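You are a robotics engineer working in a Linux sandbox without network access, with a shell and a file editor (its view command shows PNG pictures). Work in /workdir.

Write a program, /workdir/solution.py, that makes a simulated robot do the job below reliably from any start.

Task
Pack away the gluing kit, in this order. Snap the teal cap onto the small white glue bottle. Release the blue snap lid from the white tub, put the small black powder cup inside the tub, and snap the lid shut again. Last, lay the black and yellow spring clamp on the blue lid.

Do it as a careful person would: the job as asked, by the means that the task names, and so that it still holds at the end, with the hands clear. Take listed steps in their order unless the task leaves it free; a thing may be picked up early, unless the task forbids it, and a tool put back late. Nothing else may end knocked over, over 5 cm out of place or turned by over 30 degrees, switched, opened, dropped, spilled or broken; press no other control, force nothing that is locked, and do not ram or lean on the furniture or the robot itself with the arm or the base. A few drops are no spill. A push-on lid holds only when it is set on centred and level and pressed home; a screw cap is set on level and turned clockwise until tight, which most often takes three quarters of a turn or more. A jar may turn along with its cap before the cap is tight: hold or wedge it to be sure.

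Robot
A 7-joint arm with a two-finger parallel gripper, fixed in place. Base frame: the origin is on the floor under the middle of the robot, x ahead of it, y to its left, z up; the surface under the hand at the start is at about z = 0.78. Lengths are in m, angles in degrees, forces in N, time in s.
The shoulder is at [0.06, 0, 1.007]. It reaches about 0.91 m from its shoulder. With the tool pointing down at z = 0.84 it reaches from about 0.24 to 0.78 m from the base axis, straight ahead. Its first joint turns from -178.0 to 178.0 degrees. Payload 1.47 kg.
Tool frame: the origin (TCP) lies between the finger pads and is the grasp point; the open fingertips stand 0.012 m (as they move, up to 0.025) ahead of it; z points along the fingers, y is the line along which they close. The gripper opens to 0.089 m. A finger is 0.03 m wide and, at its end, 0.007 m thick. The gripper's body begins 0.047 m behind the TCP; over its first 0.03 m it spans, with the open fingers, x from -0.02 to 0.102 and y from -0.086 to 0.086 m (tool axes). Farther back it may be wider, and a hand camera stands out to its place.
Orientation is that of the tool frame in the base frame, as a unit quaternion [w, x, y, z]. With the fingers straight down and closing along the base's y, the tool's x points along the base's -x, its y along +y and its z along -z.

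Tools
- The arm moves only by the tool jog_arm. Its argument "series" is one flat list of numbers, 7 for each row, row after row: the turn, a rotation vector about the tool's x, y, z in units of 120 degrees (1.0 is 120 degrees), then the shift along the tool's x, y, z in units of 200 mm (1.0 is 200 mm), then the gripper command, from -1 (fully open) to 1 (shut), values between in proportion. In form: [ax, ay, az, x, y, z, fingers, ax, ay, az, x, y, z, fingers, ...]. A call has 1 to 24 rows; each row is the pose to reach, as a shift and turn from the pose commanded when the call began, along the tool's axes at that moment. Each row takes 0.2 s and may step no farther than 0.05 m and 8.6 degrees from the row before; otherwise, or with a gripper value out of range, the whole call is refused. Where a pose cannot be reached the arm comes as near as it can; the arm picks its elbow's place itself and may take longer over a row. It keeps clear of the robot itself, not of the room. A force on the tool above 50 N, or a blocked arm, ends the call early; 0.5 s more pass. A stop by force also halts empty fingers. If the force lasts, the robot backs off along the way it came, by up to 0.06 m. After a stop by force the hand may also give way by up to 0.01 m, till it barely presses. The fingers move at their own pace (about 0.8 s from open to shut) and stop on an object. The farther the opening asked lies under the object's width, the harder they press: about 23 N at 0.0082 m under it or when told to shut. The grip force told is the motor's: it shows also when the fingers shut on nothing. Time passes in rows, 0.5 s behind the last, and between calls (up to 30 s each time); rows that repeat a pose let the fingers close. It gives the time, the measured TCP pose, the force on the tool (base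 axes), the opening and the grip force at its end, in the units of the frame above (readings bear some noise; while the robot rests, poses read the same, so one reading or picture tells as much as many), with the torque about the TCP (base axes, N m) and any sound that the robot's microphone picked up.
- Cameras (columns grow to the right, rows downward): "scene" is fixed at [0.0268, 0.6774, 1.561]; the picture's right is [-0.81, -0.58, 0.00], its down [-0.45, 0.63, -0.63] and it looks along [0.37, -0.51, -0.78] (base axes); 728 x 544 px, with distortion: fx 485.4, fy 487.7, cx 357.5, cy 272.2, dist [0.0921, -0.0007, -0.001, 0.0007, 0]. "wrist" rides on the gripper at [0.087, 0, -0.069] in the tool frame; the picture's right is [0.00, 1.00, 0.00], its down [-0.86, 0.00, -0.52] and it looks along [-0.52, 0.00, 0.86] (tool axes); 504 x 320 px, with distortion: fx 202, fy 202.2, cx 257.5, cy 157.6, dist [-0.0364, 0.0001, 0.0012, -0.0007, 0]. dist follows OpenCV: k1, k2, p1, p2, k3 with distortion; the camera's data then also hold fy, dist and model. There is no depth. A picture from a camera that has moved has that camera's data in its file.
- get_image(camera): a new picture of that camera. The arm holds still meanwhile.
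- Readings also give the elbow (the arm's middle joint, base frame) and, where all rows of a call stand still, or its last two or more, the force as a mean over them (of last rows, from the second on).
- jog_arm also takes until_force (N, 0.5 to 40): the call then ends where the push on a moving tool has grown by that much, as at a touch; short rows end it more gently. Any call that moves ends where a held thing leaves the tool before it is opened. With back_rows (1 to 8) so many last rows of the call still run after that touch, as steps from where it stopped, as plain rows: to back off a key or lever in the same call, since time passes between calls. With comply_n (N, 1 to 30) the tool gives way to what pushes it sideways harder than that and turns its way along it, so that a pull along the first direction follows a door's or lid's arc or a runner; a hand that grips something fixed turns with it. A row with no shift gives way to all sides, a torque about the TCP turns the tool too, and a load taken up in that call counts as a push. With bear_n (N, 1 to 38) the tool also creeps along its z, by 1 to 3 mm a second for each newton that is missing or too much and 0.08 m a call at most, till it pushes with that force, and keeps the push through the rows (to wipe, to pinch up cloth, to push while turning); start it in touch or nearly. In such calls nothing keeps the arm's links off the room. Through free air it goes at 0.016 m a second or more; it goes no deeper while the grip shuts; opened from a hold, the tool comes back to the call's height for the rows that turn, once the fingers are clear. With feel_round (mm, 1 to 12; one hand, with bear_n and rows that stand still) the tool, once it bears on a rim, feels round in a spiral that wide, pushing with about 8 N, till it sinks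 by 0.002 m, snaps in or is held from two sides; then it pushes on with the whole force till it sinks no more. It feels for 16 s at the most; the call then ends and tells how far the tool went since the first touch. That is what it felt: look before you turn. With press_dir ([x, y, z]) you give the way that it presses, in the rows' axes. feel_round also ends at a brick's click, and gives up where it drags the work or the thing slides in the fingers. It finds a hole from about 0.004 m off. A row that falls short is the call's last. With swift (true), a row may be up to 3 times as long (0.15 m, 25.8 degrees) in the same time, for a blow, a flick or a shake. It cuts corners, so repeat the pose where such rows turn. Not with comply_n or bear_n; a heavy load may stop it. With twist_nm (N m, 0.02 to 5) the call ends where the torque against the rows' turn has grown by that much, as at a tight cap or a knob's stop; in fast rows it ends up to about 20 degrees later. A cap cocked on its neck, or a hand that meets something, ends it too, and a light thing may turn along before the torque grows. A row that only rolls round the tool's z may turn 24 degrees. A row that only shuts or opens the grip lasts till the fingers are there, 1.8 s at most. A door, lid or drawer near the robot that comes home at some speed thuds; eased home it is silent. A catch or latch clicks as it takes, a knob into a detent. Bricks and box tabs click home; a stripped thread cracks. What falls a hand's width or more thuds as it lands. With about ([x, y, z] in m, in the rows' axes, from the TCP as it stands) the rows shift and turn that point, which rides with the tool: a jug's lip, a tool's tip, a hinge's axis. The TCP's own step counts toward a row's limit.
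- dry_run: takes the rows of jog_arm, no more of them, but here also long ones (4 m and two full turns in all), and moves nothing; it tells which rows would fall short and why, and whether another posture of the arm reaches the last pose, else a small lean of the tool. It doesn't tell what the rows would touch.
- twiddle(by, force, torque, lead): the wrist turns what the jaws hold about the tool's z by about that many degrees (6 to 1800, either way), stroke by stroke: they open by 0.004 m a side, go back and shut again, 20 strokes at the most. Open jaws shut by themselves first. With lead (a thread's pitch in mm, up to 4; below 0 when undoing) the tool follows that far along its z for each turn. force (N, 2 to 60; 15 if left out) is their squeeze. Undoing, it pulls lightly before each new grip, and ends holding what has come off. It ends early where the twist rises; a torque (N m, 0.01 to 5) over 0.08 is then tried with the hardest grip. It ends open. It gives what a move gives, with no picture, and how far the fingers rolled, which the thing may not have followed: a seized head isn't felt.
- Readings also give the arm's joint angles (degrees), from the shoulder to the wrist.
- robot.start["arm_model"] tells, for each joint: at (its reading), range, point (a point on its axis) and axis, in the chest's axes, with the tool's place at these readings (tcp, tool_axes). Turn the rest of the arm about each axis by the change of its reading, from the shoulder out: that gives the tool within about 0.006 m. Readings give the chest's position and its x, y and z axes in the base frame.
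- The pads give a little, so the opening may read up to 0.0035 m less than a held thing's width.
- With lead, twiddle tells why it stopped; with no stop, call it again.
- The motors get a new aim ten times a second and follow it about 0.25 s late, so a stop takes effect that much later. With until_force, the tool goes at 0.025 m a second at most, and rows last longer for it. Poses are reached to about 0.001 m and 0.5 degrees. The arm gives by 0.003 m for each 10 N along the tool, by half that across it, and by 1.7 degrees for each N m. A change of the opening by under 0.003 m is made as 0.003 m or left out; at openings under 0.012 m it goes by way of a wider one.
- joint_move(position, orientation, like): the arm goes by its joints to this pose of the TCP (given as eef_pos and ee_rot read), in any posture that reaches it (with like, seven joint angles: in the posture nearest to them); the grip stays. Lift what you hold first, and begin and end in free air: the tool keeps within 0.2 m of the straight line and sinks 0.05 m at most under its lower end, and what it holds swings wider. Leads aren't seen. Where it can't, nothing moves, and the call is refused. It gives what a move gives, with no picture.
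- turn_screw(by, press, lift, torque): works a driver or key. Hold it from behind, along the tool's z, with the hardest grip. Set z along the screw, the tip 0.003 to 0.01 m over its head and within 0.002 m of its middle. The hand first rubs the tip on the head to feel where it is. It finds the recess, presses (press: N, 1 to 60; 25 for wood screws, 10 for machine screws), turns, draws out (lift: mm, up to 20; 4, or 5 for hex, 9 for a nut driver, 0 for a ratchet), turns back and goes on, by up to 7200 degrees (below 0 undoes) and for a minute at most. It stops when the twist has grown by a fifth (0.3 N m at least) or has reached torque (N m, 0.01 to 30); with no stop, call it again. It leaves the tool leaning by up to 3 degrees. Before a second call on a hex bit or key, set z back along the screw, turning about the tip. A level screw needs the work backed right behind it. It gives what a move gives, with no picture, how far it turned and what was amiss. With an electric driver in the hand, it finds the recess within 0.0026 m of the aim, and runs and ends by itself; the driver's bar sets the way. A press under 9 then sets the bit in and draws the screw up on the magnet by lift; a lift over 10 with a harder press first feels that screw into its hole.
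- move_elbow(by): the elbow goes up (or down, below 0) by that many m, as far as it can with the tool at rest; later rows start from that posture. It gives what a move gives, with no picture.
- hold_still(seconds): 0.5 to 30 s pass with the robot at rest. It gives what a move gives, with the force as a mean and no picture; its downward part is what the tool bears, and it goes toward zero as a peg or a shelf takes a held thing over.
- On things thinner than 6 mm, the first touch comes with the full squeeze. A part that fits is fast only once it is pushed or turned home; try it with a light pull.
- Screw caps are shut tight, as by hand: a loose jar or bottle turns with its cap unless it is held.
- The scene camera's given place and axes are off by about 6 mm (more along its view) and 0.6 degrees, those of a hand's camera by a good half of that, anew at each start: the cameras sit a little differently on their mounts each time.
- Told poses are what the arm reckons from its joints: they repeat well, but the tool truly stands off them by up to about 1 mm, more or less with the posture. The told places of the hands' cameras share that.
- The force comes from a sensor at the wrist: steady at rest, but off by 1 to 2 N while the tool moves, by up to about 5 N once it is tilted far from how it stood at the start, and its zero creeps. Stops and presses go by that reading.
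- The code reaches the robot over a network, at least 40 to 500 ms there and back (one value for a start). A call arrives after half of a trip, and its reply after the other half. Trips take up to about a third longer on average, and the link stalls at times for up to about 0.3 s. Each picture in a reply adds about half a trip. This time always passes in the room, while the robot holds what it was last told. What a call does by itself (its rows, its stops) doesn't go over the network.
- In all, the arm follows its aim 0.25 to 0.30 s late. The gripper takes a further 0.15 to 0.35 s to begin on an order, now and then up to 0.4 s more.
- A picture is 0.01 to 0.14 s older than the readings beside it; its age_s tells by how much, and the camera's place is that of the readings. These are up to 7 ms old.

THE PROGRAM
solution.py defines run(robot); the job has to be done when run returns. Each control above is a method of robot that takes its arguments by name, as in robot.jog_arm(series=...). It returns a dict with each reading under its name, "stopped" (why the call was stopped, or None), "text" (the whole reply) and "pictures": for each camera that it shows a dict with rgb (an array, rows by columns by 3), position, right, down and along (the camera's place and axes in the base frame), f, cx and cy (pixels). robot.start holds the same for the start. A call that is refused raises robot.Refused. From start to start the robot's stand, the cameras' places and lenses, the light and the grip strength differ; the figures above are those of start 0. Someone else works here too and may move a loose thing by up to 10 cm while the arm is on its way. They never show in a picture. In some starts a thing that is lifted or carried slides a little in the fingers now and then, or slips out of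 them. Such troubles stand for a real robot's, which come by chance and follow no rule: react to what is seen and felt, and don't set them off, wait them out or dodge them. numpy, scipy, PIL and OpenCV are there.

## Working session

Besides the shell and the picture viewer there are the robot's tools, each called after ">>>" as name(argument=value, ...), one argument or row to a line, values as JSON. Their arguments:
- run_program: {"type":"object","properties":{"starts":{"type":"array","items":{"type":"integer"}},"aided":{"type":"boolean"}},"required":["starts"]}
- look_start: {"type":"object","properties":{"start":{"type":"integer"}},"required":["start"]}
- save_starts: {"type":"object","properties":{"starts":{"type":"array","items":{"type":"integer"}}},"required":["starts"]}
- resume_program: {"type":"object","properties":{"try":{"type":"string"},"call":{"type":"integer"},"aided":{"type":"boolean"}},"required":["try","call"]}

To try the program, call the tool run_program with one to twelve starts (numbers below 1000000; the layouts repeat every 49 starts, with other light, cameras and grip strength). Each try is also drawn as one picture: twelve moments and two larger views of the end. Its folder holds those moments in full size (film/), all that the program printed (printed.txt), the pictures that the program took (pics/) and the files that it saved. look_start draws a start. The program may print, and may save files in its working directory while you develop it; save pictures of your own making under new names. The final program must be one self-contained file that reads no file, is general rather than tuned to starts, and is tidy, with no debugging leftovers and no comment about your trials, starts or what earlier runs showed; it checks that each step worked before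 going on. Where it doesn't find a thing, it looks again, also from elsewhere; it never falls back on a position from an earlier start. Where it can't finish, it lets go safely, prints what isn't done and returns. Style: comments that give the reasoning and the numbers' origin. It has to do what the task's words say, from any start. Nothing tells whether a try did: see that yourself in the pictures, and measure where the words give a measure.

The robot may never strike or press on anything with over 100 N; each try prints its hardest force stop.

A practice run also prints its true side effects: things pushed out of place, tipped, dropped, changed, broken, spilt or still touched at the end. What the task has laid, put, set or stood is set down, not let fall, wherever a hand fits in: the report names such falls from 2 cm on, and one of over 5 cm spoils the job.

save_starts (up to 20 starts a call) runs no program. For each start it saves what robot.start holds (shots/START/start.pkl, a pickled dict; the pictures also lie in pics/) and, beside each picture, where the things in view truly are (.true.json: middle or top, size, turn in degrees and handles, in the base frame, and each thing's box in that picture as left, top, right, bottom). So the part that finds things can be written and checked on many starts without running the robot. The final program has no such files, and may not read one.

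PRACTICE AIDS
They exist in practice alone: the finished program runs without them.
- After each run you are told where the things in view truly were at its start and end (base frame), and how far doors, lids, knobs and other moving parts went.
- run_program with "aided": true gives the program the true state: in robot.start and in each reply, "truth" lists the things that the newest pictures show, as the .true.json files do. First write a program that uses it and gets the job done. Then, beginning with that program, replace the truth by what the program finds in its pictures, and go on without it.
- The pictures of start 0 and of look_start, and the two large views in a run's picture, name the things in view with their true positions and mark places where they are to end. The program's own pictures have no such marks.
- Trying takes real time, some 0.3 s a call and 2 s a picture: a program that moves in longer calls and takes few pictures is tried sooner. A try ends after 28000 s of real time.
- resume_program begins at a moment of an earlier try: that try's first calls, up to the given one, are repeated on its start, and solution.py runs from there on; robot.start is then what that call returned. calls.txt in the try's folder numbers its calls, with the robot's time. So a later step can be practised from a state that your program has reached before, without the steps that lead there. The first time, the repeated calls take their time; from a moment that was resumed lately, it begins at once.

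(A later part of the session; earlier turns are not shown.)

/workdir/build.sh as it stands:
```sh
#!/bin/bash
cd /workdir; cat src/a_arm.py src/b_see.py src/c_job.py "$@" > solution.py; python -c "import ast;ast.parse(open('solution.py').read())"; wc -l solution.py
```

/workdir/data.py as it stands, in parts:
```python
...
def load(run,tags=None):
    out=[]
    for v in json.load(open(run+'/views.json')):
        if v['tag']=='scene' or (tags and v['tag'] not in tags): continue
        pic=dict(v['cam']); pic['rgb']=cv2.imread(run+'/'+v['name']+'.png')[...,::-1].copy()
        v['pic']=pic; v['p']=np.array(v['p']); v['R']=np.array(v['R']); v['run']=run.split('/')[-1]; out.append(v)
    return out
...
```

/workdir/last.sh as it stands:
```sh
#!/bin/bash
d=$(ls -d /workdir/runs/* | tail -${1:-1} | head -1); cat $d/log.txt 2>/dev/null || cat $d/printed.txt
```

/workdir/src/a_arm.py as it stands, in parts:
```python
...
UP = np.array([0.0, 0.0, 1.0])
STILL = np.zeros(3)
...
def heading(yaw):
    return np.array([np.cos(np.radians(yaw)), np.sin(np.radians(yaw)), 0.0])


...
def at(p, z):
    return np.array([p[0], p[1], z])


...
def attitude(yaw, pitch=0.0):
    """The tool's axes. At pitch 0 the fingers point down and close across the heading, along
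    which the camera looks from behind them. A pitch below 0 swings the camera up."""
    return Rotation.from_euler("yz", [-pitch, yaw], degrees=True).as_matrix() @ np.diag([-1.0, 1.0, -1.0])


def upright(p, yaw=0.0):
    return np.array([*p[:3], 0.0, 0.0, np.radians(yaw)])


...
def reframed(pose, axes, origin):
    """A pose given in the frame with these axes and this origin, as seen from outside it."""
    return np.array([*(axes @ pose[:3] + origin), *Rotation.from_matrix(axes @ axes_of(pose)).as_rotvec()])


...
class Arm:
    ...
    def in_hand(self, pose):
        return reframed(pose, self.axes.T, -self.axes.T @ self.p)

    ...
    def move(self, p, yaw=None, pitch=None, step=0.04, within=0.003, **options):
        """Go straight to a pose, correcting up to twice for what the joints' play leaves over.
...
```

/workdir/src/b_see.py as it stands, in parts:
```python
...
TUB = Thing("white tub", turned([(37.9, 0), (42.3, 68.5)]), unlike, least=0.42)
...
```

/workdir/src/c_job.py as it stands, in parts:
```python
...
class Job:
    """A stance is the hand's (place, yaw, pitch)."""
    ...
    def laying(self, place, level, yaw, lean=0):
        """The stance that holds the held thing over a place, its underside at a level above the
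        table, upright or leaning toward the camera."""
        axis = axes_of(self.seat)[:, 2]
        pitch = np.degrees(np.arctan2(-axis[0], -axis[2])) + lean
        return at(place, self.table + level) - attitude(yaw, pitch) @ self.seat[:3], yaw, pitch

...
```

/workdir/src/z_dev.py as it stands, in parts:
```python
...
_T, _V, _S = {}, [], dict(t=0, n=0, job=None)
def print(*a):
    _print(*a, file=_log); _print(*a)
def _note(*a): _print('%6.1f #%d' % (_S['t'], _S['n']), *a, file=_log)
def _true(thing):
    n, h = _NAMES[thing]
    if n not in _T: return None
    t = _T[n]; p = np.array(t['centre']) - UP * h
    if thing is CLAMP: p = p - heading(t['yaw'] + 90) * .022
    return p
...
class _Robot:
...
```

View /tmp/m1.png

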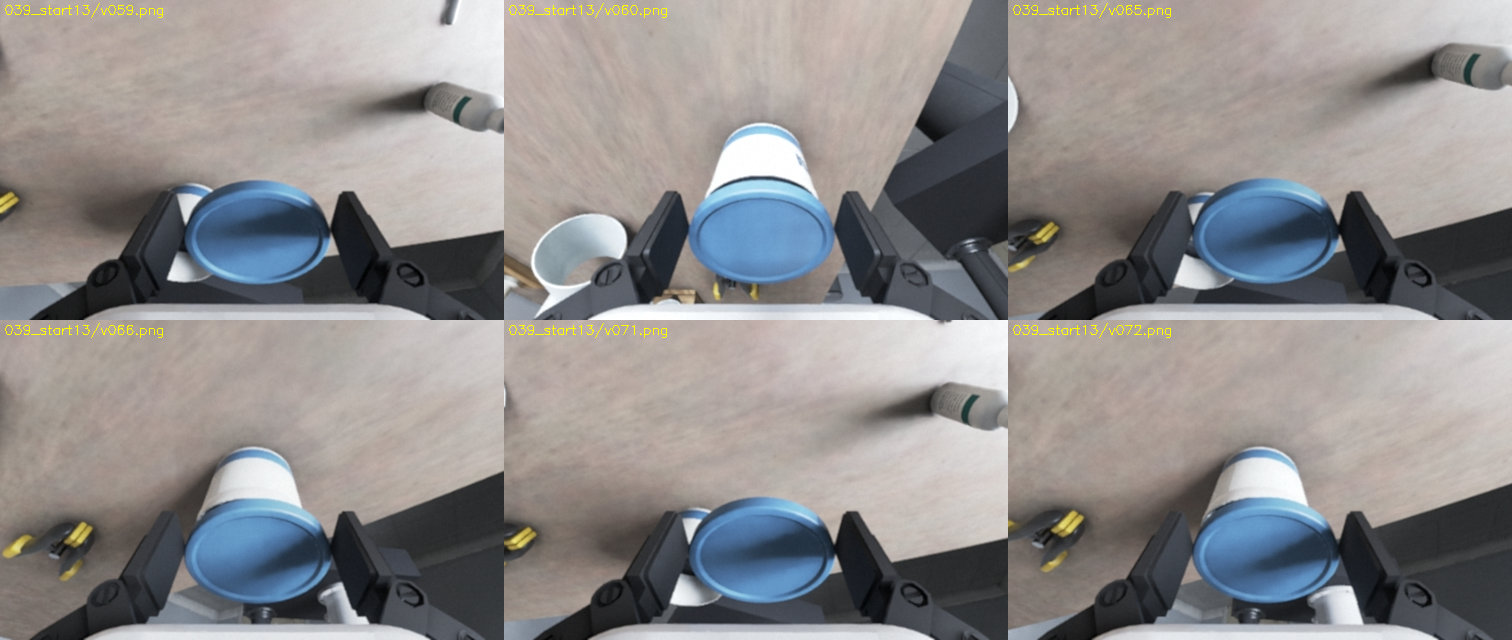

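```bash
cd /workdir && for r in 039_start6 039_start15 035_start16 036_start6 037_start13 038_start11; do echo == $r; grep -n -A4 "approach white tub" runs/$r/log.txt | grep -v "powder cup" | cut -c1-260 | tail -7; grep -B3 "approach white tub" runs/$r/log.txt | tail -4 | head -2 | cut -c1-200; done
```

```text
== 039_start6
61- 287.6 #176   search white tub v41 score 0.85 [0.439 0.156 0.78  0.    0.    0.   ] err [-0.4 -0.2  0.1] tilt 0 0.2s
--
71: 323.2 #201 approach white tub err [4.5 1.9 0.1] tilt 0 | p [0.4566 0.1637 0.0824] yaw 202(180) pitch -0.1 w 0.0888 f 26
72- 325.9 #203 touch the blue lid off 0.2 mm
73- 328.6 #205 grip 0.089 -> w 0.0888 f 0.0
74- 331.7 #207 leave tle [0.68, 0.027, 0.823] t0 tub [0.435, 0.155, 0.815] t0 cup [0.436, 0.153, 0.806] t2 amp [0.285, 0.425, 0.792] t2 lid [0.435, 0.155, 0.849] t0 cap [0.68, 0.027, 0.86] t0
75- 335.6 #211   search blue lid v49 score 0.88 [0.435 0.154 0.844 0.016 0.014 0.   ] err [ 0.2 -0.6  0.3] tilt 0 0.7s
 311.8 #192 check_grip blue lid seat [-22.7   0.6  15.8] pitch -0.0 err [ 0.8  0.7 -0.2] tilt 0
 316.4 #196 check_grip blue lid seat [-22.7   0.6  15.8] pitch -0.0 err [ 0.1 -0.3 -0.6] tilt 8
== 039_start15
69- 357.7 #193   search white tub v45 score 0.84 [0.471 0.264 0.781 0.    0.    0.   ] err [0.1 0.2 0.8] tilt 0 0.2s
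--
87: 432.6 #237 approach white tub err [2.1 2.3 0.8] tilt 0 | p [0.4868 0.279  0.0823] yaw 224(190) pitch -0.5 w 0.0884 f 16
88- 435.8 #239 touch the blue lid off -0.5 mm
89- 439.0 #241 grip 0.089 -> w 0.0889 f 0.0
90- 442.7 #243 leave tle [0.715, 0.134, 0.823] t0 tub [0.47, 0.261, 0.815] t0 cup [0.47, 0.26, 0.806] t2 amp [0.32, 0.531, 0.792] t2 lid [0.47, 0.261, 0.849] t0 cap [0.715, 0.134, 0.86] t0
91- 447.0 #247   search blue lid v57 score 0.87 [0.47  0.262 0.845 0.    0.009 0.   ] err [0.3 1.2 1. ] tilt 0 0.7s
 420.0 #229 check_grip blue lid seat [-24.6  -0.2  16. ] pitch -0.4 err [-0.1  0.3  0.5] tilt 1
 425.5 #233 check_grip blue lid seat [-24.6  -0.2  16. ] pitch -0.4 err [-0.3  0.2  0.2] tilt 8
== 035_start16
== 036_start6
== 037_start13
== 038_start11
```

```bash
cd /workdir && sed -n 240,262p runs/039_start13/calls.txt; cat /tmp/exp.py 2>/dev/null | head -80
```

```text
240 410.7 s jog_arm
241 414.0 s jog_arm
242 416.0 s jog_arm
243 417.9 s jog_arm
244 419.4 s jog_arm
245 419.7 s get_image
246 422.2 s jog_arm
247 422.5 s get_image
248 423.0 s dry_run
249 426.2 s jog_arm
250 427.8 s jog_arm
251 429.0 s jog_arm
252 429.3 s get_image
253 430.8 s jog_arm
254 432.8 s jog_arm
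255 434.2 s jog_arm
256 435.6 s jog_arm
257 437.0 s jog_arm
258 438.2 s jog_arm
259 439.5 s jog_arm
260 440.9 s jog_arm
261 444.2 s jog_arm
262 448.0 s jog_arm
def run(robot):
    r = _Robot(robot); job = Job(r); a = job.arm; Z = .78
    a.move(at(a.p, Z + .2)); r.get_image(camera='wrist'); a.grip(WIDE)
    L = lambda: at(_true(LID), Z)
    tub = at(_true(TUB), Z); spot = tub + [.13, -.04, 0]
    def seat():
        d = a.axes.T @ (_true(LID) - a.p) * 1e3
        return '(%d %d %d t%d w%.1f)' % (*np.round(d), _T['tub lid']['tilt'], a.width * 1e3)
    for k in range(8):
        back = BACKS[k % len(BACKS)]
        a.move(at(a.p, Z + .16)); a.move(L() + UP * .2 + heading(a.yaw) * .03); r.get_image(camera='wrist')
        if _T['tub lid']['tilt'] > 10 or _true(LID)[2] < .7: _note('lid lost', _T['tub lid']); break
        y0 = bearing(tub - L()) + 180 + 180 * 0
        y0 = bearing(L() - tub) + 180 if apart(L(), tub) < .14 else azimuth(L()) + 180
        if not 45 < (y0 - azimuth(L())) % 360 < 315: y0 = azimuth(L()) + 240
        yaw = y0 - ((y0 - _T['tub lid']['yaw'] + 11.25) % 22.5 - 11.25); h = heading(yaw); z = .0148
        a.move(L() - h * .043 + UP * .13, yaw, 0); a.move(L() - h * .043 + UP * .04, step=.03); a.move(L() - h * .043 + UP * z, step=.015, within=.001)
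        a.move(L() - h * back + UP * z, step=.004, within=.001); a.grip(.083); out = [seat()]
        try:
            a.move(at(a.p, Z + .125), step=.015); out.append(seat())
            for p in (spot, spot + [0, -.08, 0], spot + [0.04, .04, 0], spot):
                a.move(p + UP * .125 - h * back, step=.025); out.append(seat())
            a.move(at(a.p, Z + .03), step=.02); out.append(seat()); a.feel(at(a.p, Z + .01)); a.grip(WIDE); a.move(a.p - h * .014)
        except Slip:
            out.append('SLIP at %.3f' % (a.p[2] - Z)); a.opening = WIDE
        _note('back', back, *out)
BACKS = (.0232, .029)
```

```bash
cd /workdir && cat > /tmp/exp.py <<'EOF'
def run(robot):
    r = _Robot(robot); job = Job(r); a = job.arm; Z = job.table = .7804
    a.opening = .083
    r.get_image(camera='wrist')
    job.seat = np.array([-.0248, -.0001, .0148, 0, 0, 0]); job.seat = a.in_hand(upright(STILL)); 
    job.seat = np.array([-.0248, -.0001, .0148, *Rotation.from_matrix(attitude(133, .3).T).as_rotvec()])
    tub = np.array([.3972, .2643, Z]); yaw = 133; h = heading(yaw); s = heading(yaw + 90)
    def show(tag):
        t, l = _T['soda tub'], _T['tub lid']
        f = lambda c: '(%.1f %.1f %.0f)' % ((np.array(c) - tub) @ h * 1e3, (np.array(c) - tub) @ s * 1e3, (c[2] - Z) * 1e3)
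        _note(tag, 'tub', f(t['centre']), t['tilt'], 'lid', f(l['centre']), l['tilt'], 'model', f(reframed(job.seat, a.axes, a.p)[:3]), 'pitch %.1f' % a.pitch, 'F', a.force, 'yaws', t['yaw'], l['yaw'])
    show('start')
    for ahead, level, lean in [(-4, 80, 8), (-4, 77, 8), (-4, 75, 8), (-4, 73.5, 8), (-4, 72.5, 8), (-3, 72.5, 8), (-2, 72.5, 8), (-1, 72.5, 8), (0, 72.5, 8), (1, 72.5, 8), (2, 72.5, 8), (3, 72.5, 8), (3, 71, 6), (3, 69.5, 4), (3, 68, 2), (3, 66.5, 0)]:
        a.move(*job.laying(tub + h * ahead / 1e3, level / 1e3, yaw, lean), within=.0007)
        show((ahead, level, lean))
    r.get_image(camera='wrist')
EOF
./build.sh src/z_dev.py /tmp/exp.py
```

```text
1119 solution.py
```

>>> resume_program(
  try="039_start13",
  call=253,
  aided=true,
)

```text
start 13: the program ran to its end; ended at 462 s after 27 calls; force stops 0; side effects: soda tub/cap is still touched; picture: runs/040_start13/film.png
truly, at the start (base frame, m): instant glue bottle middle [0.643, 0.135, 0.823], turned -45.0 degrees; soda tub middle [0.403, 0.262, 0.815], turned -45.0 degrees; small powder cup middle [0.509, 0.368, 0.796], turned -45.0 degrees; spring clamp middle [0.25, 0.531, 0.792], turned -45.0 degrees; tub lid middle [0.403, 0.262, 0.848], turned -45.0 degrees; glue cap middle [0.573, 0.064, 0.794], turned -45.0 degrees
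truly, at the end (base frame, m): instant glue bottle middle [0.646, 0.135, 0.823], turned -45.0 degrees; soda tub middle [0.394, 0.268, 0.815], turned -45.0 degrees; spring clamp middle [0.25, 0.531, 0.792], turned -45.0 degrees; tub lid middle [0.395, 0.267, 0.853], turned -99.0 degrees; glue cap middle [0.646, 0.135, 0.86], turned -38.0 degrees; pipe lamp body middle [0.458, 0.543, 0.836], turned -69.0 degrees
```

```bash
cd /workdir && ./last.sh
```

```text
 430.8 #1 start tub (-0.8 -0.4 35) 0 lid (-4.3 0.2 90) 9 model (-4.3 0.4 85) pitch 8.6 F [-0.5  0.1 -0.2] yaws -45.0 -99.0
 432.5 #2 (-4, 80, 8) tub (-0.8 -0.4 35) 0 lid (-3.6 -0.5 85) 8 model (-3.6 -0.5 80) pitch 8.0 F [-0.3 -0.1 -0.2] yaws -45.0 -99.0
 433.7 #3 (-4, 77, 8) tub (-0.8 -0.4 35) 0 lid (-4.3 0.2 81) 8 model (-4.2 0.3 77) pitch 8.3 F [-0.4 -0.1 -0.4] yaws -45.0 -99.0
 434.9 #4 (-4, 75, 8) tub (-0.8 -0.4 35) 0 lid (-4.3 0.2 80) 9 model (-3.9 0.2 75) pitch 8.6 F [-0.3 -0.2 -0.2] yaws -45.0 -100.0
 437.4 #6 (-4, 73.5, 8) tub (-0.8 -0.4 35) 0 lid (-4.3 0.2 79) 8 model (-3.8 0.3 74) pitch 8.3 F [-0.5 -0.5 -0.4] yaws -45.0 -99.0
 438.6 #7 (-4, 72.5, 8) tub (-0.8 -0.4 35) 0 lid (-3.6 -0.5 78) 8 model (-3.9 -0.1 73) pitch 8.4 F [-0.3 -0.2 -0.3] yaws -45.0 -100.0
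 441.0 #9 (-3, 72.5, 8) tub (-0.8 -0.4 35) 0 lid (-2.9 0.3 78) 8 model (-2.8 0.1 73) pitch 8.3 F [-0.4 -0.3 -0.3] yaws -45.0 -99.0
 443.5 #11 (-2, 72.5, 8) tub (-0.8 -0.4 35) 0 lid (-1.5 0.3 78) 8 model (-1.9 0.5 73) pitch 8.6 F [-0.2 -0.1 -0.1] yaws -45.0 -100.0
 447.1 #14 (-1, 72.5, 8) tub (0.6 -0.3 35) 0 lid (-1.5 0.3 77) 8 model (-1.5 0.5 73) pitch 8.4 F [-0.4 -0.3 -0.4] yaws -45.0 -99.0
 448.4 #15 (0, 72.5, 8) tub (1.3 0.4 35) 0 lid (-0.1 0.4 77) 8 model (0.4 0.4 72) pitch 8.2 F [-0.2 -0.2 -0.4] yaws -45.0 -99.0
 450.8 #17 (1, 72.5, 8) tub (2.1 -0.3 35) 0 lid (1.3 0.4 77) 8 model (1.2 0.5 72) pitch 7.9 F [-0.2 -0.1 -0.2] yaws -45.0 -99.0
 452.0 #18 (2, 72.5, 8) tub (2.1 -0.3 35) 0 lid (2.1 -0.3 77) 8 model (1.5 -0.0 72) pitch 8.2 F [-0.3  0.  -0.2] yaws -45.0 -99.0
 454.5 #20 (3, 72.5, 8) tub (4.9 -0.2 35) 0 lid (2.7 0.4 77) 8 model (2.4 0.2 72) pitch 7.9 F [-0.3 -0.1 -0.2] yaws -45.0 -99.0
 455.7 #21 (3, 71, 6) tub (4.9 -0.2 35) 0 lid (3.5 -0.2 76) 6 model (3.2 -0.1 71) pitch 6.6 F [-0.4 -0.2 -0.3] yaws -45.0 -99.0
 456.9 #22 (3, 69.5, 4) tub (4.9 -0.2 35) 0 lid (3.5 -0.2 74) 4 model (3.2 -0.3 69) pitch 4.4 F [-0.4  0.  -0.2] yaws -45.0 -99.0
 460.6 #25 (3, 68, 2) tub (4.9 -0.2 35) 0 lid (4.2 0.5 73) 3 model (3.4 0.1 68) pitch 2.2 F [-0.3  0.1 -0.1] yaws -45.0 -99.0
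 461.8 #26 (3, 66.5, 0) tub (4.9 -0.2 35) 0 lid (3.5 -0.2 73) 5 model (2.9 -0.1 67) pitch 0.5 F [ 0.  -0.2  1.5] yaws -45.0 -99.0
```

```bash
cd /workdir && cat > /tmp/q.py <<'EOF'
import json,glob,numpy as np
for d in sorted(glob.glob('runs/0[23]*')):
    try: V=json.load(open(d+'/views.json'))
    except Exception: continue
    for i,v in enumerate(V):
        T=v['T']
        if 'tub lid' in T and 'soda tub' in T and v.get('held')=='blue lid':
            l,t=T['tub lid'],T['soda tub']
            if np.hypot(l['centre'][0]-t['centre'][0],l['centre'][1]-t['centre'][1])<.012 and l['centre'][2]<.878:
                nx=V[i+1]['T'] if i+1<len(V) else None
                print(d,v['name'],'lid yaw',l['yaw'],'tub yaw',t['yaw'],'rel %.1f'%((l['yaw']-t['yaw']+11.25)%22.5-11.25),'hand rel tub %.1f'%((v['yaw']-t['yaw']+11.25)%22.5-11.25), 'next', nx and (nx['tub lid']['centre'],nx['tub lid']['tilt'],nx['soda tub']['centre']))
EOF
python /tmp/q.py; python - <<'EOF'
import json,glob
f=sorted(glob.glob('/workdir/shots/1/pics/*scene*.true.json'))[0]
for t in json.load(open(f)) if isinstance(json.load(open(f)),list) else json.load(open(f)).items():
    s=str(t)
    if 'tub' in s or 'cap' in s: print(s[:900])
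EOF
```

```text
runs/032_start1 v047 lid yaw -66.0 tub yaw -45.0 rel 1.5 hand rel tub -2.5 next ([0.44, 0.158, 0.849], 0, [0.44, 0.158, 0.815])
runs/034_start11 v047 lid yaw -71.0 tub yaw -46.0 rel -2.5 hand rel tub -2.0 next ([0.376, 0.259, 0.785], 0, [0.439, 0.157, 0.815])
runs/034_start11 v054 lid yaw -49.0 tub yaw -46.0 rel -3.0 hand rel tub 9.1 next ([0.377, 0.259, 0.785], 0, [0.439, 0.157, 0.815])
runs/034_start11 v061 lid yaw -26.0 tub yaw -46.0 rel -2.5 hand rel tub -2.5 next ([0.439, 0.157, 0.849], 0, [0.439, 0.157, 0.815])
runs/034_start16 v047 lid yaw -69.0 tub yaw -46.0 rel -0.5 hand rel tub -2.5 next ([0.439, 0.156, 0.849], 0, [0.439, 0.157, 0.815])
runs/034_start6 v053 lid yaw -112.0 tub yaw -45.0 rel 0.5 hand rel tub 7.6 next ([0.436, 0.156, 0.849], 0, [0.436, 0.156, 0.815])
runs/039_start13 v060 lid yaw -99.0 tub yaw -45.0 rel -9.0 hand rel tub -1.7 next ([0.499, 0.237, 0.785], 0, [0.393, 0.269, 0.815])
runs/039_start13 v066 lid yaw -32.0 tub yaw -46.0 rel -8.5 hand rel tub 10.8 next ([0.497, 0.238, 0.785], 0, [0.393, 0.269, 0.815])
runs/039_start13 v072 lid yaw -32.0 tub yaw -46.0 rel -8.5 hand rel tub -5.8 next ([0.494, 0.237, 0.785], 0, [0.391, 0.268, 0.815])
runs/039_start13 v084 lid yaw -29.0 tub yaw -46.0 rel -5.5 hand rel tub -0.9 next ([0.489, 0.236, 0.785], 0, [0.39, 0.268, 0.815])
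runs/039_start13 v090 lid yaw -34.0 tub yaw -45.0 rel 11.0 hand rel tub 10.0 next ([0.486, 0.234, 0.785], 0, [0.389, 0.267, 0.815])
runs/039_start15 v055 lid yaw -2.0 tub yaw -45.0 rel -2.0 hand rel tub -1.2 next ([0.47, 0.261, 0.849], 0, [0.47, 0.261, 0.815])
runs/039_start6 v047 lid yaw -66.0 tub yaw -45.0 rel 1.5 hand rel tub -0.3 next ([0.435, 0.155, 0.849], 0, [0.435, 0.155, 0.815])
('things', [{'name': 'instant glue bottle', 'centre': [0.679, 0.029, 0.823], 'size': [0.028, 0.028, 0.086], 'yaw': -45.0, 'tilt': 0, 'foot_top_z': [0.78, 0.866], 'box': [570, 347, 599, 392]}, {'name': 'soda tub', 'centre': [0.438, 0.156, 0.815], 'size': [0.084, 0.084, 0.069], 'yaw': -45.0, 'tilt': 0, 'foot_top_z': [0.78, 0.849], 'box': [377, 322, 429, 357]}, {'name': 'small powder cup', 'centre': [0.544, 0.262, 0.796], 'size': [0.064, 0.064, 0.033], 'yaw': -45.0, 'tilt': 0, 'foot_top_z': [0.78, 0.813], 'box': [431, 257, 470, 295]}, {'name': 'spring clamp', 'centre': [0.285, 0.425, 0.792], 'size': [0.152, 0.043, 0.023], 'yaw': -45.0, 'tilt': 2, 'foot_top_z': [0.779, 0.806], 'handles': [[0.244, 0.435, 0.791]], 'box': [267, 211, 319, 259]}, {'name': 'tub lid', 'centre': [0.438, 0.156, 0.848], 'size': [0.092, 0.092, 0.01], 'yaw': -45.0, 'tilt': 0, 'foot_top_z': [0.843, 0.853], 'box': [374, 2
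```

```bash
cd /workdir && cat > /tmp/exp.py <<'EOF'
def run(robot):
    r = _Robot(robot); job = Job(r); a = job.arm; Z = job.table = .7804
    a.opening = .083
    r.get_image(camera='wrist')
    job.seat = np.array([-.0248, -.0001, .0148, *Rotation.from_matrix(attitude(133, .3).T).as_rotvec()])
    for turn in (9, 6, 3, 0, -2, 12, 15, 9):
        tub = at(_true(TUB), Z); yaw = 133 + turn; h = heading(yaw); s = heading(yaw + 90)
        def show(tag):
            t, l = _T['soda tub'], _T['tub lid']
            f = lambda c: '(%.1f %.1f %.0f)' % ((np.array(c) - tub) @ h * 1e3, (np.array(c) - tub) @ s * 1e3, (c[2] - Z) * 1e3)
            _note(tag, 'tub', f(t['centre']), t['tilt'], 'lid', f(l['centre']), l['tilt'], 'model', f(reframed(job.seat, a.axes, a.p)[:3]), 'pitch %.1f' % a.pitch, 'F', a.force, 'rel', (l['yaw'] - t['yaw'] + 11.25) % 22.5 - 11.25)
        a.move(*job.laying(tub - h * .004, .082, yaw, 8), within=.0007)
        show('hover')
        for ahead, level, lean in [(-4, 72.5, 8), (2, 72.5, 8), (2, 66.5, 0), (2, 65.5, 0)]:
            a.move(*job.laying(tub + h * ahead / 1e3, level / 1e3, yaw, lean), within=.001, step=.004)
            show((ahead, level, lean))
        a.move(a.p + UP * .016, step=.004)
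    r.get_image(camera='wrist')
EOF
./build.sh src/z_dev.py /tmp/exp.py
```

```text
1121 solution.py
```

>>> resume_program(
  try="039_start13",
  call=253,
  aided=true,
)

```text
start 13: the program ran to its end; ended at 523 s after 64 calls; force stops 0; side effects: soda tub/cap is still touched; picture: runs/041_start13/film.png
truly, at the start (base frame, m): instant glue bottle middle [0.643, 0.135, 0.823], turned -45.0 degrees; soda tub middle [0.403, 0.262, 0.815], turned -45.0 degrees; small powder cup middle [0.509, 0.368, 0.796], turned -45.0 degrees; spring clamp middle [0.25, 0.531, 0.792], turned -45.0 degrees; tub lid middle [0.403, 0.262, 0.848], turned -45.0 degrees; glue cap middle [0.573, 0.064, 0.794], turned -45.0 degrees
truly, at the end (base frame, m): instant glue bottle middle [0.646, 0.135, 0.823], turned -45.0 degrees; soda tub middle [0.379, 0.283, 0.815], turned -49.0 degrees; small powder cup middle [0.381, 0.282, 0.805], turned -27.0 degrees; spring clamp middle [0.25, 0.531, 0.792], turned -45.0 degrees; tub lid middle [0.379, 0.283, 0.867], turned -89.0 degrees; glue cap middle [0.646, 0.135, 0.86], turned -38.0 degrees; pipe lamp body middle [0.458, 0.543, 0.836], turned -69.0 degrees
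```

```bash
cd /workdir && ./last.sh
```

```text
 433.9 #3 hover tub (0.0 0.0 35) 0 lid (-3.6 -0.3 87) 8 model (-3.7 -0.1 82) pitch 7.9 F [-0.4 -0.2 -0.4] rel 0.0
 435.5 #4 (-4, 72.5, 8) tub (0.0 0.0 35) 0 lid (-4.2 0.5 77) 8 model (-4.3 0.2 72) pitch 8.3 F [-0.3 -0.2 -0.2] rel 0.0
 437.0 #5 (2, 72.5, 8) tub (2.2 0.4 35) 0 lid (2.0 -1.0 78) 8 model (2.0 -0.3 73) pitch 8.5 F [-0.3 -0.3 -0.2] rel 0.0
 438.4 #6 (2, 66.5, 0) tub (2.8 -0.3 35) 0 lid (2.8 -0.3 71) 0 model (2.0 -0.0 66) pitch 0.1 F [-0.3 -0.3 -0.3] rel 0.0
 439.6 #7 (2, 65.5, 0) tub (2.8 -0.3 35) 0 lid (3.6 0.3 70) 0 model (2.5 0.8 65) pitch 0.2 F [-0.1 -0.4 -0.1] rel 0.0
 443.1 #9 hover tub (0.0 0.0 35) 0 lid (-3.6 -0.5 87) 9 model (-3.6 0.0 82) pitch 8.8 F [-0.2 -0.1 -0.3] rel -4.0
 444.7 #10 (-4, 72.5, 8) tub (0.0 0.0 35) 0 lid (-3.5 1.0 77) 8 model (-3.9 0.9 73) pitch 8.3 F [-0.2 -0.3  0. ] rel -3.0
 448.6 #13 (2, 72.5, 8) tub (2.8 -0.2 35) 0 lid (2.2 0.6 78) 8 model (2.1 0.3 73) pitch 8.3 F [-0.1 -0.2 -0.4] rel -2.0
 452.7 #16 (2, 66.5, 0) tub (4.3 1.1 35) 0 lid (4.3 1.1 69) 0 model (2.7 1.5 64) pitch 0.1 F [-0.2 -0.5  2.3] rel -1.0
 455.3 #18 (2, 65.5, 0) tub (3.6 0.5 35) 0 lid (3.6 0.5 70) 1 model (2.4 -0.0 65) pitch 0.0 F [-0.4 -0.3 -0.3] rel -1.0
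 461.2 #22 hover tub (0.0 0.0 35) 0 lid (-4.2 0.1 88) 8 model (-4.6 0.2 82) pitch 8.4 F [-0.4 -0.1 -0.2] rel -5.0
 462.8 #23 (-4, 72.5, 8) tub (0.0 0.0 35) 0 lid (-2.8 0.0 78) 8 model (-3.5 0.3 72) pitch 8.4 F [-0.2 -0.3 -0.1] rel -5.0
 464.2 #24 (2, 72.5, 8) tub (2.1 -0.7 35) 0 lid (2.1 -0.7 78) 8 model (1.6 -0.4 72) pitch 8.1 F [-0.1 -0.3  0. ] rel -4.0
 465.8 #25 (2, 66.5, 0) tub (3.5 -0.8 35) 0 lid (3.5 -0.8 72) 1 model (2.2 -0.3 67) pitch 0.3 F [-0.4  0.  -0.1] rel -2.0
 467.0 #26 (2, 65.5, 0) tub (3.5 -0.8 35) 0 lid (3.5 -0.8 71) 1 model (1.9 -0.3 65) pitch 0.4 F [-0.5  0.1 -0.2] rel -2.0
 470.4 #28 hover tub (0.0 0.0 35) 0 lid (-2.8 -0.1 88) 8 model (-3.8 0.0 82) pitch 8.2 F [-0.4  0.  -0.2] rel -5.0
 472.1 #29 (-4, 72.5, 8) tub (0.0 0.0 35) 0 lid (-3.5 -0.8 77) 8 model (-3.8 -0.2 72) pitch 8.3 F [-0.4  0.  -0.1] rel -6.0
 473.5 #30 (2, 72.5, 8) tub (2.9 -1.3 35) 0 lid (2.1 -0.6 78) 8 model (1.8 -0.5 72) pitch 8.3 F [-0.1  0.2 -0.1] rel -5.0
 474.9 #31 (2, 66.5, 0) tub (3.5 0.8 35) 0 lid (3.5 0.8 72) 1 model (2.0 0.7 67) pitch 0.3 F [-0.1 -0.1 -0.1] rel -4.0
 476.1 #32 (2, 65.5, 0) tub (3.6 -0.6 35) 0 lid (3.6 -0.6 71) 0 model (2.5 -0.4 65) pitch 0.1 F [-0.2 -0.1  0.1] rel -5.0
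 479.6 #34 hover tub (0.0 0.0 35) 0 lid (-3.6 0.5 88) 9 model (-4.1 0.0 82) pitch 8.4 F [-0.3 -0.1  0. ] rel -7.0
 481.2 #35 (-4, 72.5, 8) tub (0.0 0.0 35) 0 lid (-3.6 0.5 78) 9 model (-4.0 0.0 72) pitch 8.3 F [-0.1 -0.2  0.1] rel -7.0
 482.6 #36 (2, 72.5, 8) tub (2.8 0.2 35) 0 lid (2.8 0.2 78) 9 model (1.8 0.4 72) pitch 8.4 F [ 0.  -0.2  0. ] rel -7.0
 484.0 #37 (2, 66.5, 0) tub (3.6 -0.5 35) 0 lid (4.3 -1.1 72) 1 model (2.4 -0.7 67) pitch 0.1 F [-0.2 -0.2  0. ] rel -5.0
 485.2 #38 (2, 65.5, 0) tub (3.6 -0.5 35) 0 lid (2.8 0.2 71) 1 model (2.0 0.2 66) pitch 0.3 F [0. 0. 0.] rel -5.0
 488.9 #40 hover tub (0.0 0.0 35) 0 lid (-3.6 -0.1 88) 9 model (-3.6 -0.0 82) pitch 8.5 F [-0.1 -0.1  0. ] rel 8.0
 490.5 #41 (-4, 72.5, 8) tub (0.0 0.0 35) 0 lid (-3.6 -0.1 78) 9 model (-4.2 0.2 73) pitch 8.2 F [-0.2  0.   0. ] rel 8.0
 493.1 #43 (2, 72.5, 8) tub (4.2 -0.7 35) 0 lid (2.8 -0.5 78) 9 model (2.1 -0.9 73) pitch 8.4 F [-0.2 -0.4  0.1] rel 8.0
 494.5 #44 (2, 66.5, 0) tub (3.6 0.1 35) 0 lid (2.8 -0.5 72) 1 model (2.1 -0.2 66) pitch 0.2 F [-0.2  0.1  0. ] rel 9.0
 497.0 #46 (2, 65.5, 0) tub (3.6 0.1 35) 0 lid (3.6 0.1 71) 0 model (2.6 -0.0 65) pitch 0.0 F [-0.1 -0.1  0. ] rel 8.0
 502.8 #50 hover tub (0.0 0.0 35) 0 lid (-3.1 -0.7 88) 9 model (-3.8 -0.5 82) pitch 8.3 F [-0.3  0.1  0. ] rel 10.0
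 504.4 #51 (-4, 72.5, 8) tub (0.0 0.0 35) 0 lid (-3.6 0.1 78) 9 model (-4.4 0.1 72) pitch 8.4 F [-0.3  0.1 -0.1] rel 10.0
 505.9 #52 (2, 72.5, 8) tub (2.8 -0.6 35) 0 lid (2.8 -0.6 78) 9 model (1.8 -0.2 72) pitch 8.3 F [-0.2 -0.2 -0.1] rel 10.0
 507.3 #53 (2, 66.5, 0) tub (3.6 -0.1 35) 0 lid (3.6 -0.1 72) 1 model (2.4 0.4 66) pitch 0.3 F [-0.3 -0.1  0. ] rel 11.0
 508.6 #54 (2, 65.5, 0) tub (2.8 -0.6 35) 0 lid (2.8 -0.6 71) 1 model (1.3 -0.3 66) pitch 0.3 F [-0.4  0.  -0.1] rel 11.0
 512.0 #56 hover tub (0.0 0.0 35) 0 lid (-3.6 -0.3 87) 7 model (-4.6 -0.3 82) pitch 8.3 F [-0.1  0.  -0.3] rel 4.0
 516.2 #59 (-4, 72.5, 8) tub (0.0 0.0 35) 0 lid (-3.6 -0.3 78) 8 model (-4.2 0.0 72) pitch 8.3 F [-0.1  0.1  0.2] rel 5.0
 517.6 #60 (2, 72.5, 8) tub (3.4 -1.1 35) 0 lid (2.8 -0.3 78) 7 model (2.6 -0.4 72) pitch 8.3 F [-0.3  0.  -0.1] rel 5.0
 519.0 #61 (2, 66.5, 0) tub (4.2 -0.5 35) 0 lid (3.6 0.3 72) 1 model (2.3 0.2 67) pitch 0.3 F [-0.2  0.3 -0.1] rel 5.0
 520.2 #62 (2, 65.5, 0) tub (2.8 -0.3 35) 0 lid (2.8 -0.3 71) 1 model (1.1 0.1 66) pitch 0.4 F [-0.5  0.  -0.3] rel 5.0
```

View /workdir/runs/039_start11/film.png

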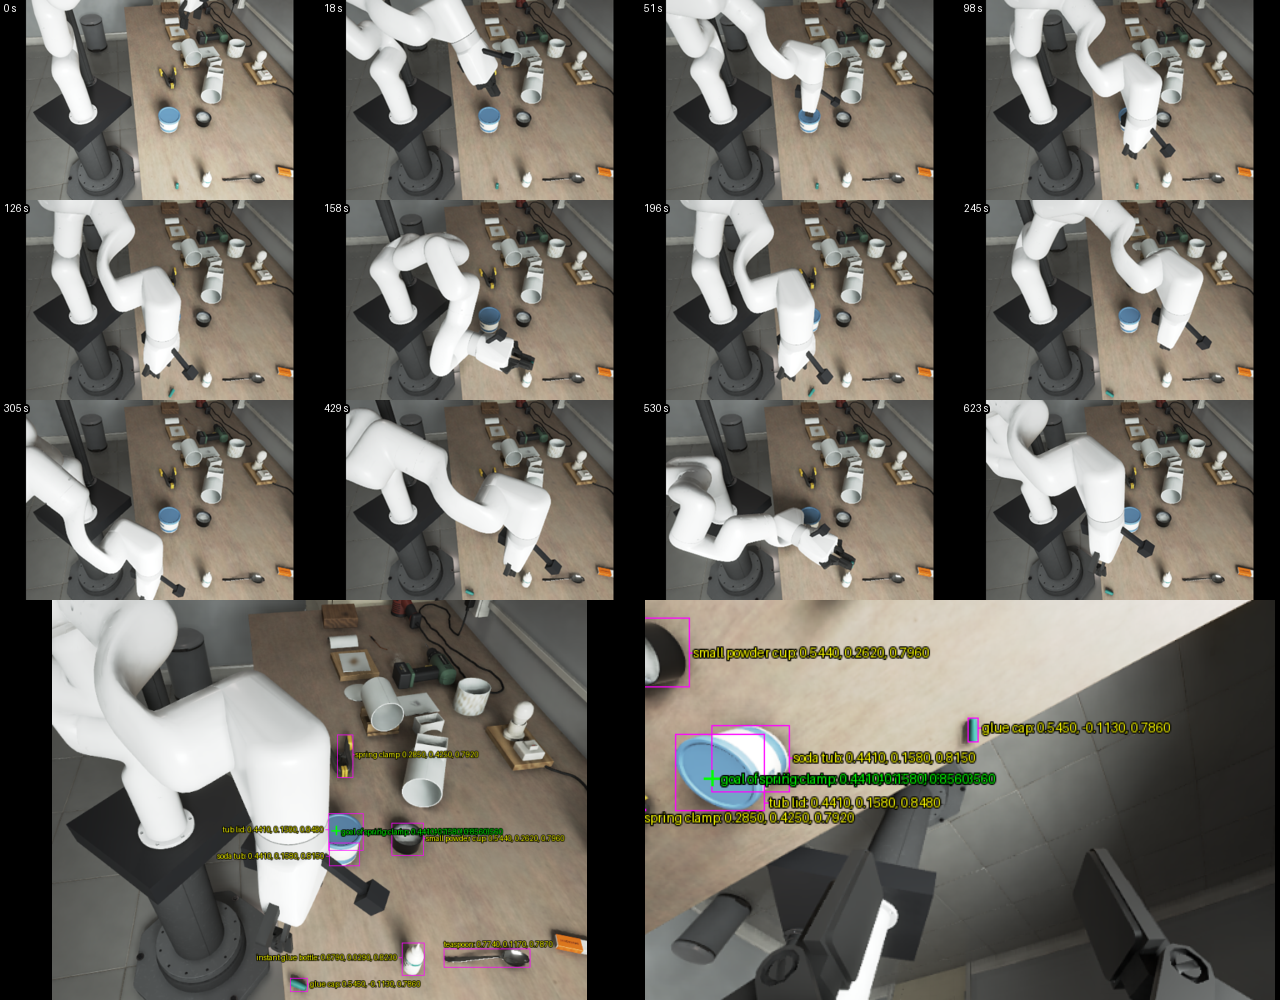

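```bash
cd /workdir && sed -n 76,94p runs/039_start11/calls.log; sed -n 142,146p runs/039_start11/calls.log; python - <<'EOF'
import pickle
s=pickle.load(open('/workdir/shots/1/start.pkl','rb'))
import pprint; pprint.pprint(s['arm_model']); print([k for k in s])
EOF
```

```text
#76 149.5 jog_arm 3 {} [0.6036, -0.0755, 0.8053] F [-0.4, -0.3, 0.0] w 0.0132 
#77 152.2 jog_arm 9 {} [0.6045, -0.0753, 0.9154] F [-0.4, 0.0, 0.1] w 0.0132 
#78 152.2 get_image 0 {} None F None w None 
#79 152.2 dry_run 7 {} None F None w None 
#80 157.8 jog_arm 20 {} [0.658, 0.0237, 0.9149] F [-1.2, -1.9, 0.0] w 0.0132 
#81 159.8 jog_arm 4 {'until_force': 6} [0.6593, 0.0199, 0.8955] F [-1.6, -1.9, 0.1] w 0.0132 
#82 161.1 jog_arm 2 {'until_force': 6} [0.6592, 0.0191, 0.8963] F [-1.6, -1.7, 0.0] w 0.0132 
#83 162.4 jog_arm 2 {'until_force': 6} [0.6599, 0.0167, 0.8966] F [-1.4, -1.6, -0.1] w 0.0132 stopped in row 2: the arm was blocked (hand on something out
#84 163.7 jog_arm 2 {'until_force': 6.5} [0.6603, 0.0171, 0.8952] F [-1.9, -1.8, -0.1] w 0.0132 
#85 165.1 jog_arm 2 {'until_force': 6.5} [0.6586, 0.0179, 0.8974] F [-1.9, -1.7, 0.0] w 0.0132 
#86 166.2 jog_arm 2 {'until_force': 6.5} [0.6587, 0.0171, 0.8976] F [-1.6, -1.8, 0.0] w 0.0132 stopped in row 1: the arm was blocked (hand on something out
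#87 167.6 jog_arm 3 {} [0.6596, 0.0177, 0.914] F [-1.6, -1.7, -0.1] w 0.0132 
#88 172.5 jog_arm 20 {} [0.6039, -0.0753, 0.9144] F [-0.5, -0.2, 0.2] w 0.0132 
#89 176.9 jog_arm 10 {'until_force': 6} [0.6034, -0.076, 0.83] F [-0.7, -0.2, 0.2] w 0.0132 
#90 179.4 jog_arm 10 {'until_force': 2.5} [0.6032, -0.0751, 0.805] F [-0.6, -0.1, 0.7] w 0.0132 stopped in row 9: the force on the tool changed by as much a
#91 180.7 jog_arm 3 {'until_force': 3.0} [0.6035, -0.0748, 0.8051] F [-0.9, 0.4, 1.4] w 0.0132 stopped in row 2: the force on the tool changed by as much a
#92 182.3 jog_arm 1 {} [0.6036, -0.0749, 0.805] F [-0.4, 0.1, 0.1] w 0.04 
#93 183.8 jog_arm 3 {} [0.6036, -0.0749, 0.805] F [-0.6, 0.1, 0.2] w 0.04 
#94 186.2 jog_arm 8 {} [0.6037, -0.075, 0.9401] F [-0.4, 0.1, -0.1] w 0.04 
#142 284.1 get_image 0 {} None F None w None 
#143 284.1 dry_run 5 {} None F None w None 
#144 288.7 jog_arm 14 {} [0.6558, 0.0269, 0.9185] F [-1.4, -2.3, 0.0] w 0.0135 stopped in row 14: the arm was blocked; the commanded pose i
#145 289.9 jog_arm 2 {} [0.6557, 0.0268, 0.9185] F [-1.5, -2.3, 0.1] w 0.0135 
#146 293.6 jog_arm 14 {} [0.5485, -0.1096, 0.9184] F [-0.5, 0.2, -0.2] w 0.0132 
{'at': [64.43, -14.92, 0.4, 107.13, 0.08, 87.8, -115.2],
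 'axis': [[0.0, 0.0, 1.0],
          [-0.9021, 0.4315, 0.0],
          [-0.1111, -0.2323, 0.9663],
          [-0.905, 0.4255, -0.0018],
          [0.4252, 0.9043, -0.0385],
          [-0.9049, 0.4255, -0.0003],
          [0.0002, -0.0002, -1.0]],
 'point': [[0.06, 0.0, 0.0],
           [0.06, 0.0, 0.0],
           [0.0274, -0.0681, 0.2831],
           [0.049, -0.0221, 0.2966],
           [0.1958, 0.2903, 0.3609],
           [0.1958, 0.2903, 0.3609],
           [0.2282, 0.3591, 0.2639]],
 'range': [[-175.0, 175.0],
           [-116.0, 118.0],
           [-175.0, 175.0],
           [-3.0, 181.0],
           [-175.0, 175.0],
           [-95.0, 178.0],
           [-175.0, 175.0]],
 'slides': [False, False, False, False, False, False, False],
 'tcp': [0.2282, 0.359, 0.1141],
 'tool_axes': [[-1.0, -0.0003, -0.0002],
               [-0.0003, 1.0, -0.0002],
               [0.0002, -0.0002, -1.0]]}
['stopped', 'text', 'time_s', 'eef_pos', 'ee_rot', 'wrist_force', 'torque', 'grip_width', 'grasp_force', 'joint angles', 'elbow', 'chest position', 'chest axes', 'pictures', 'arm_model']
```

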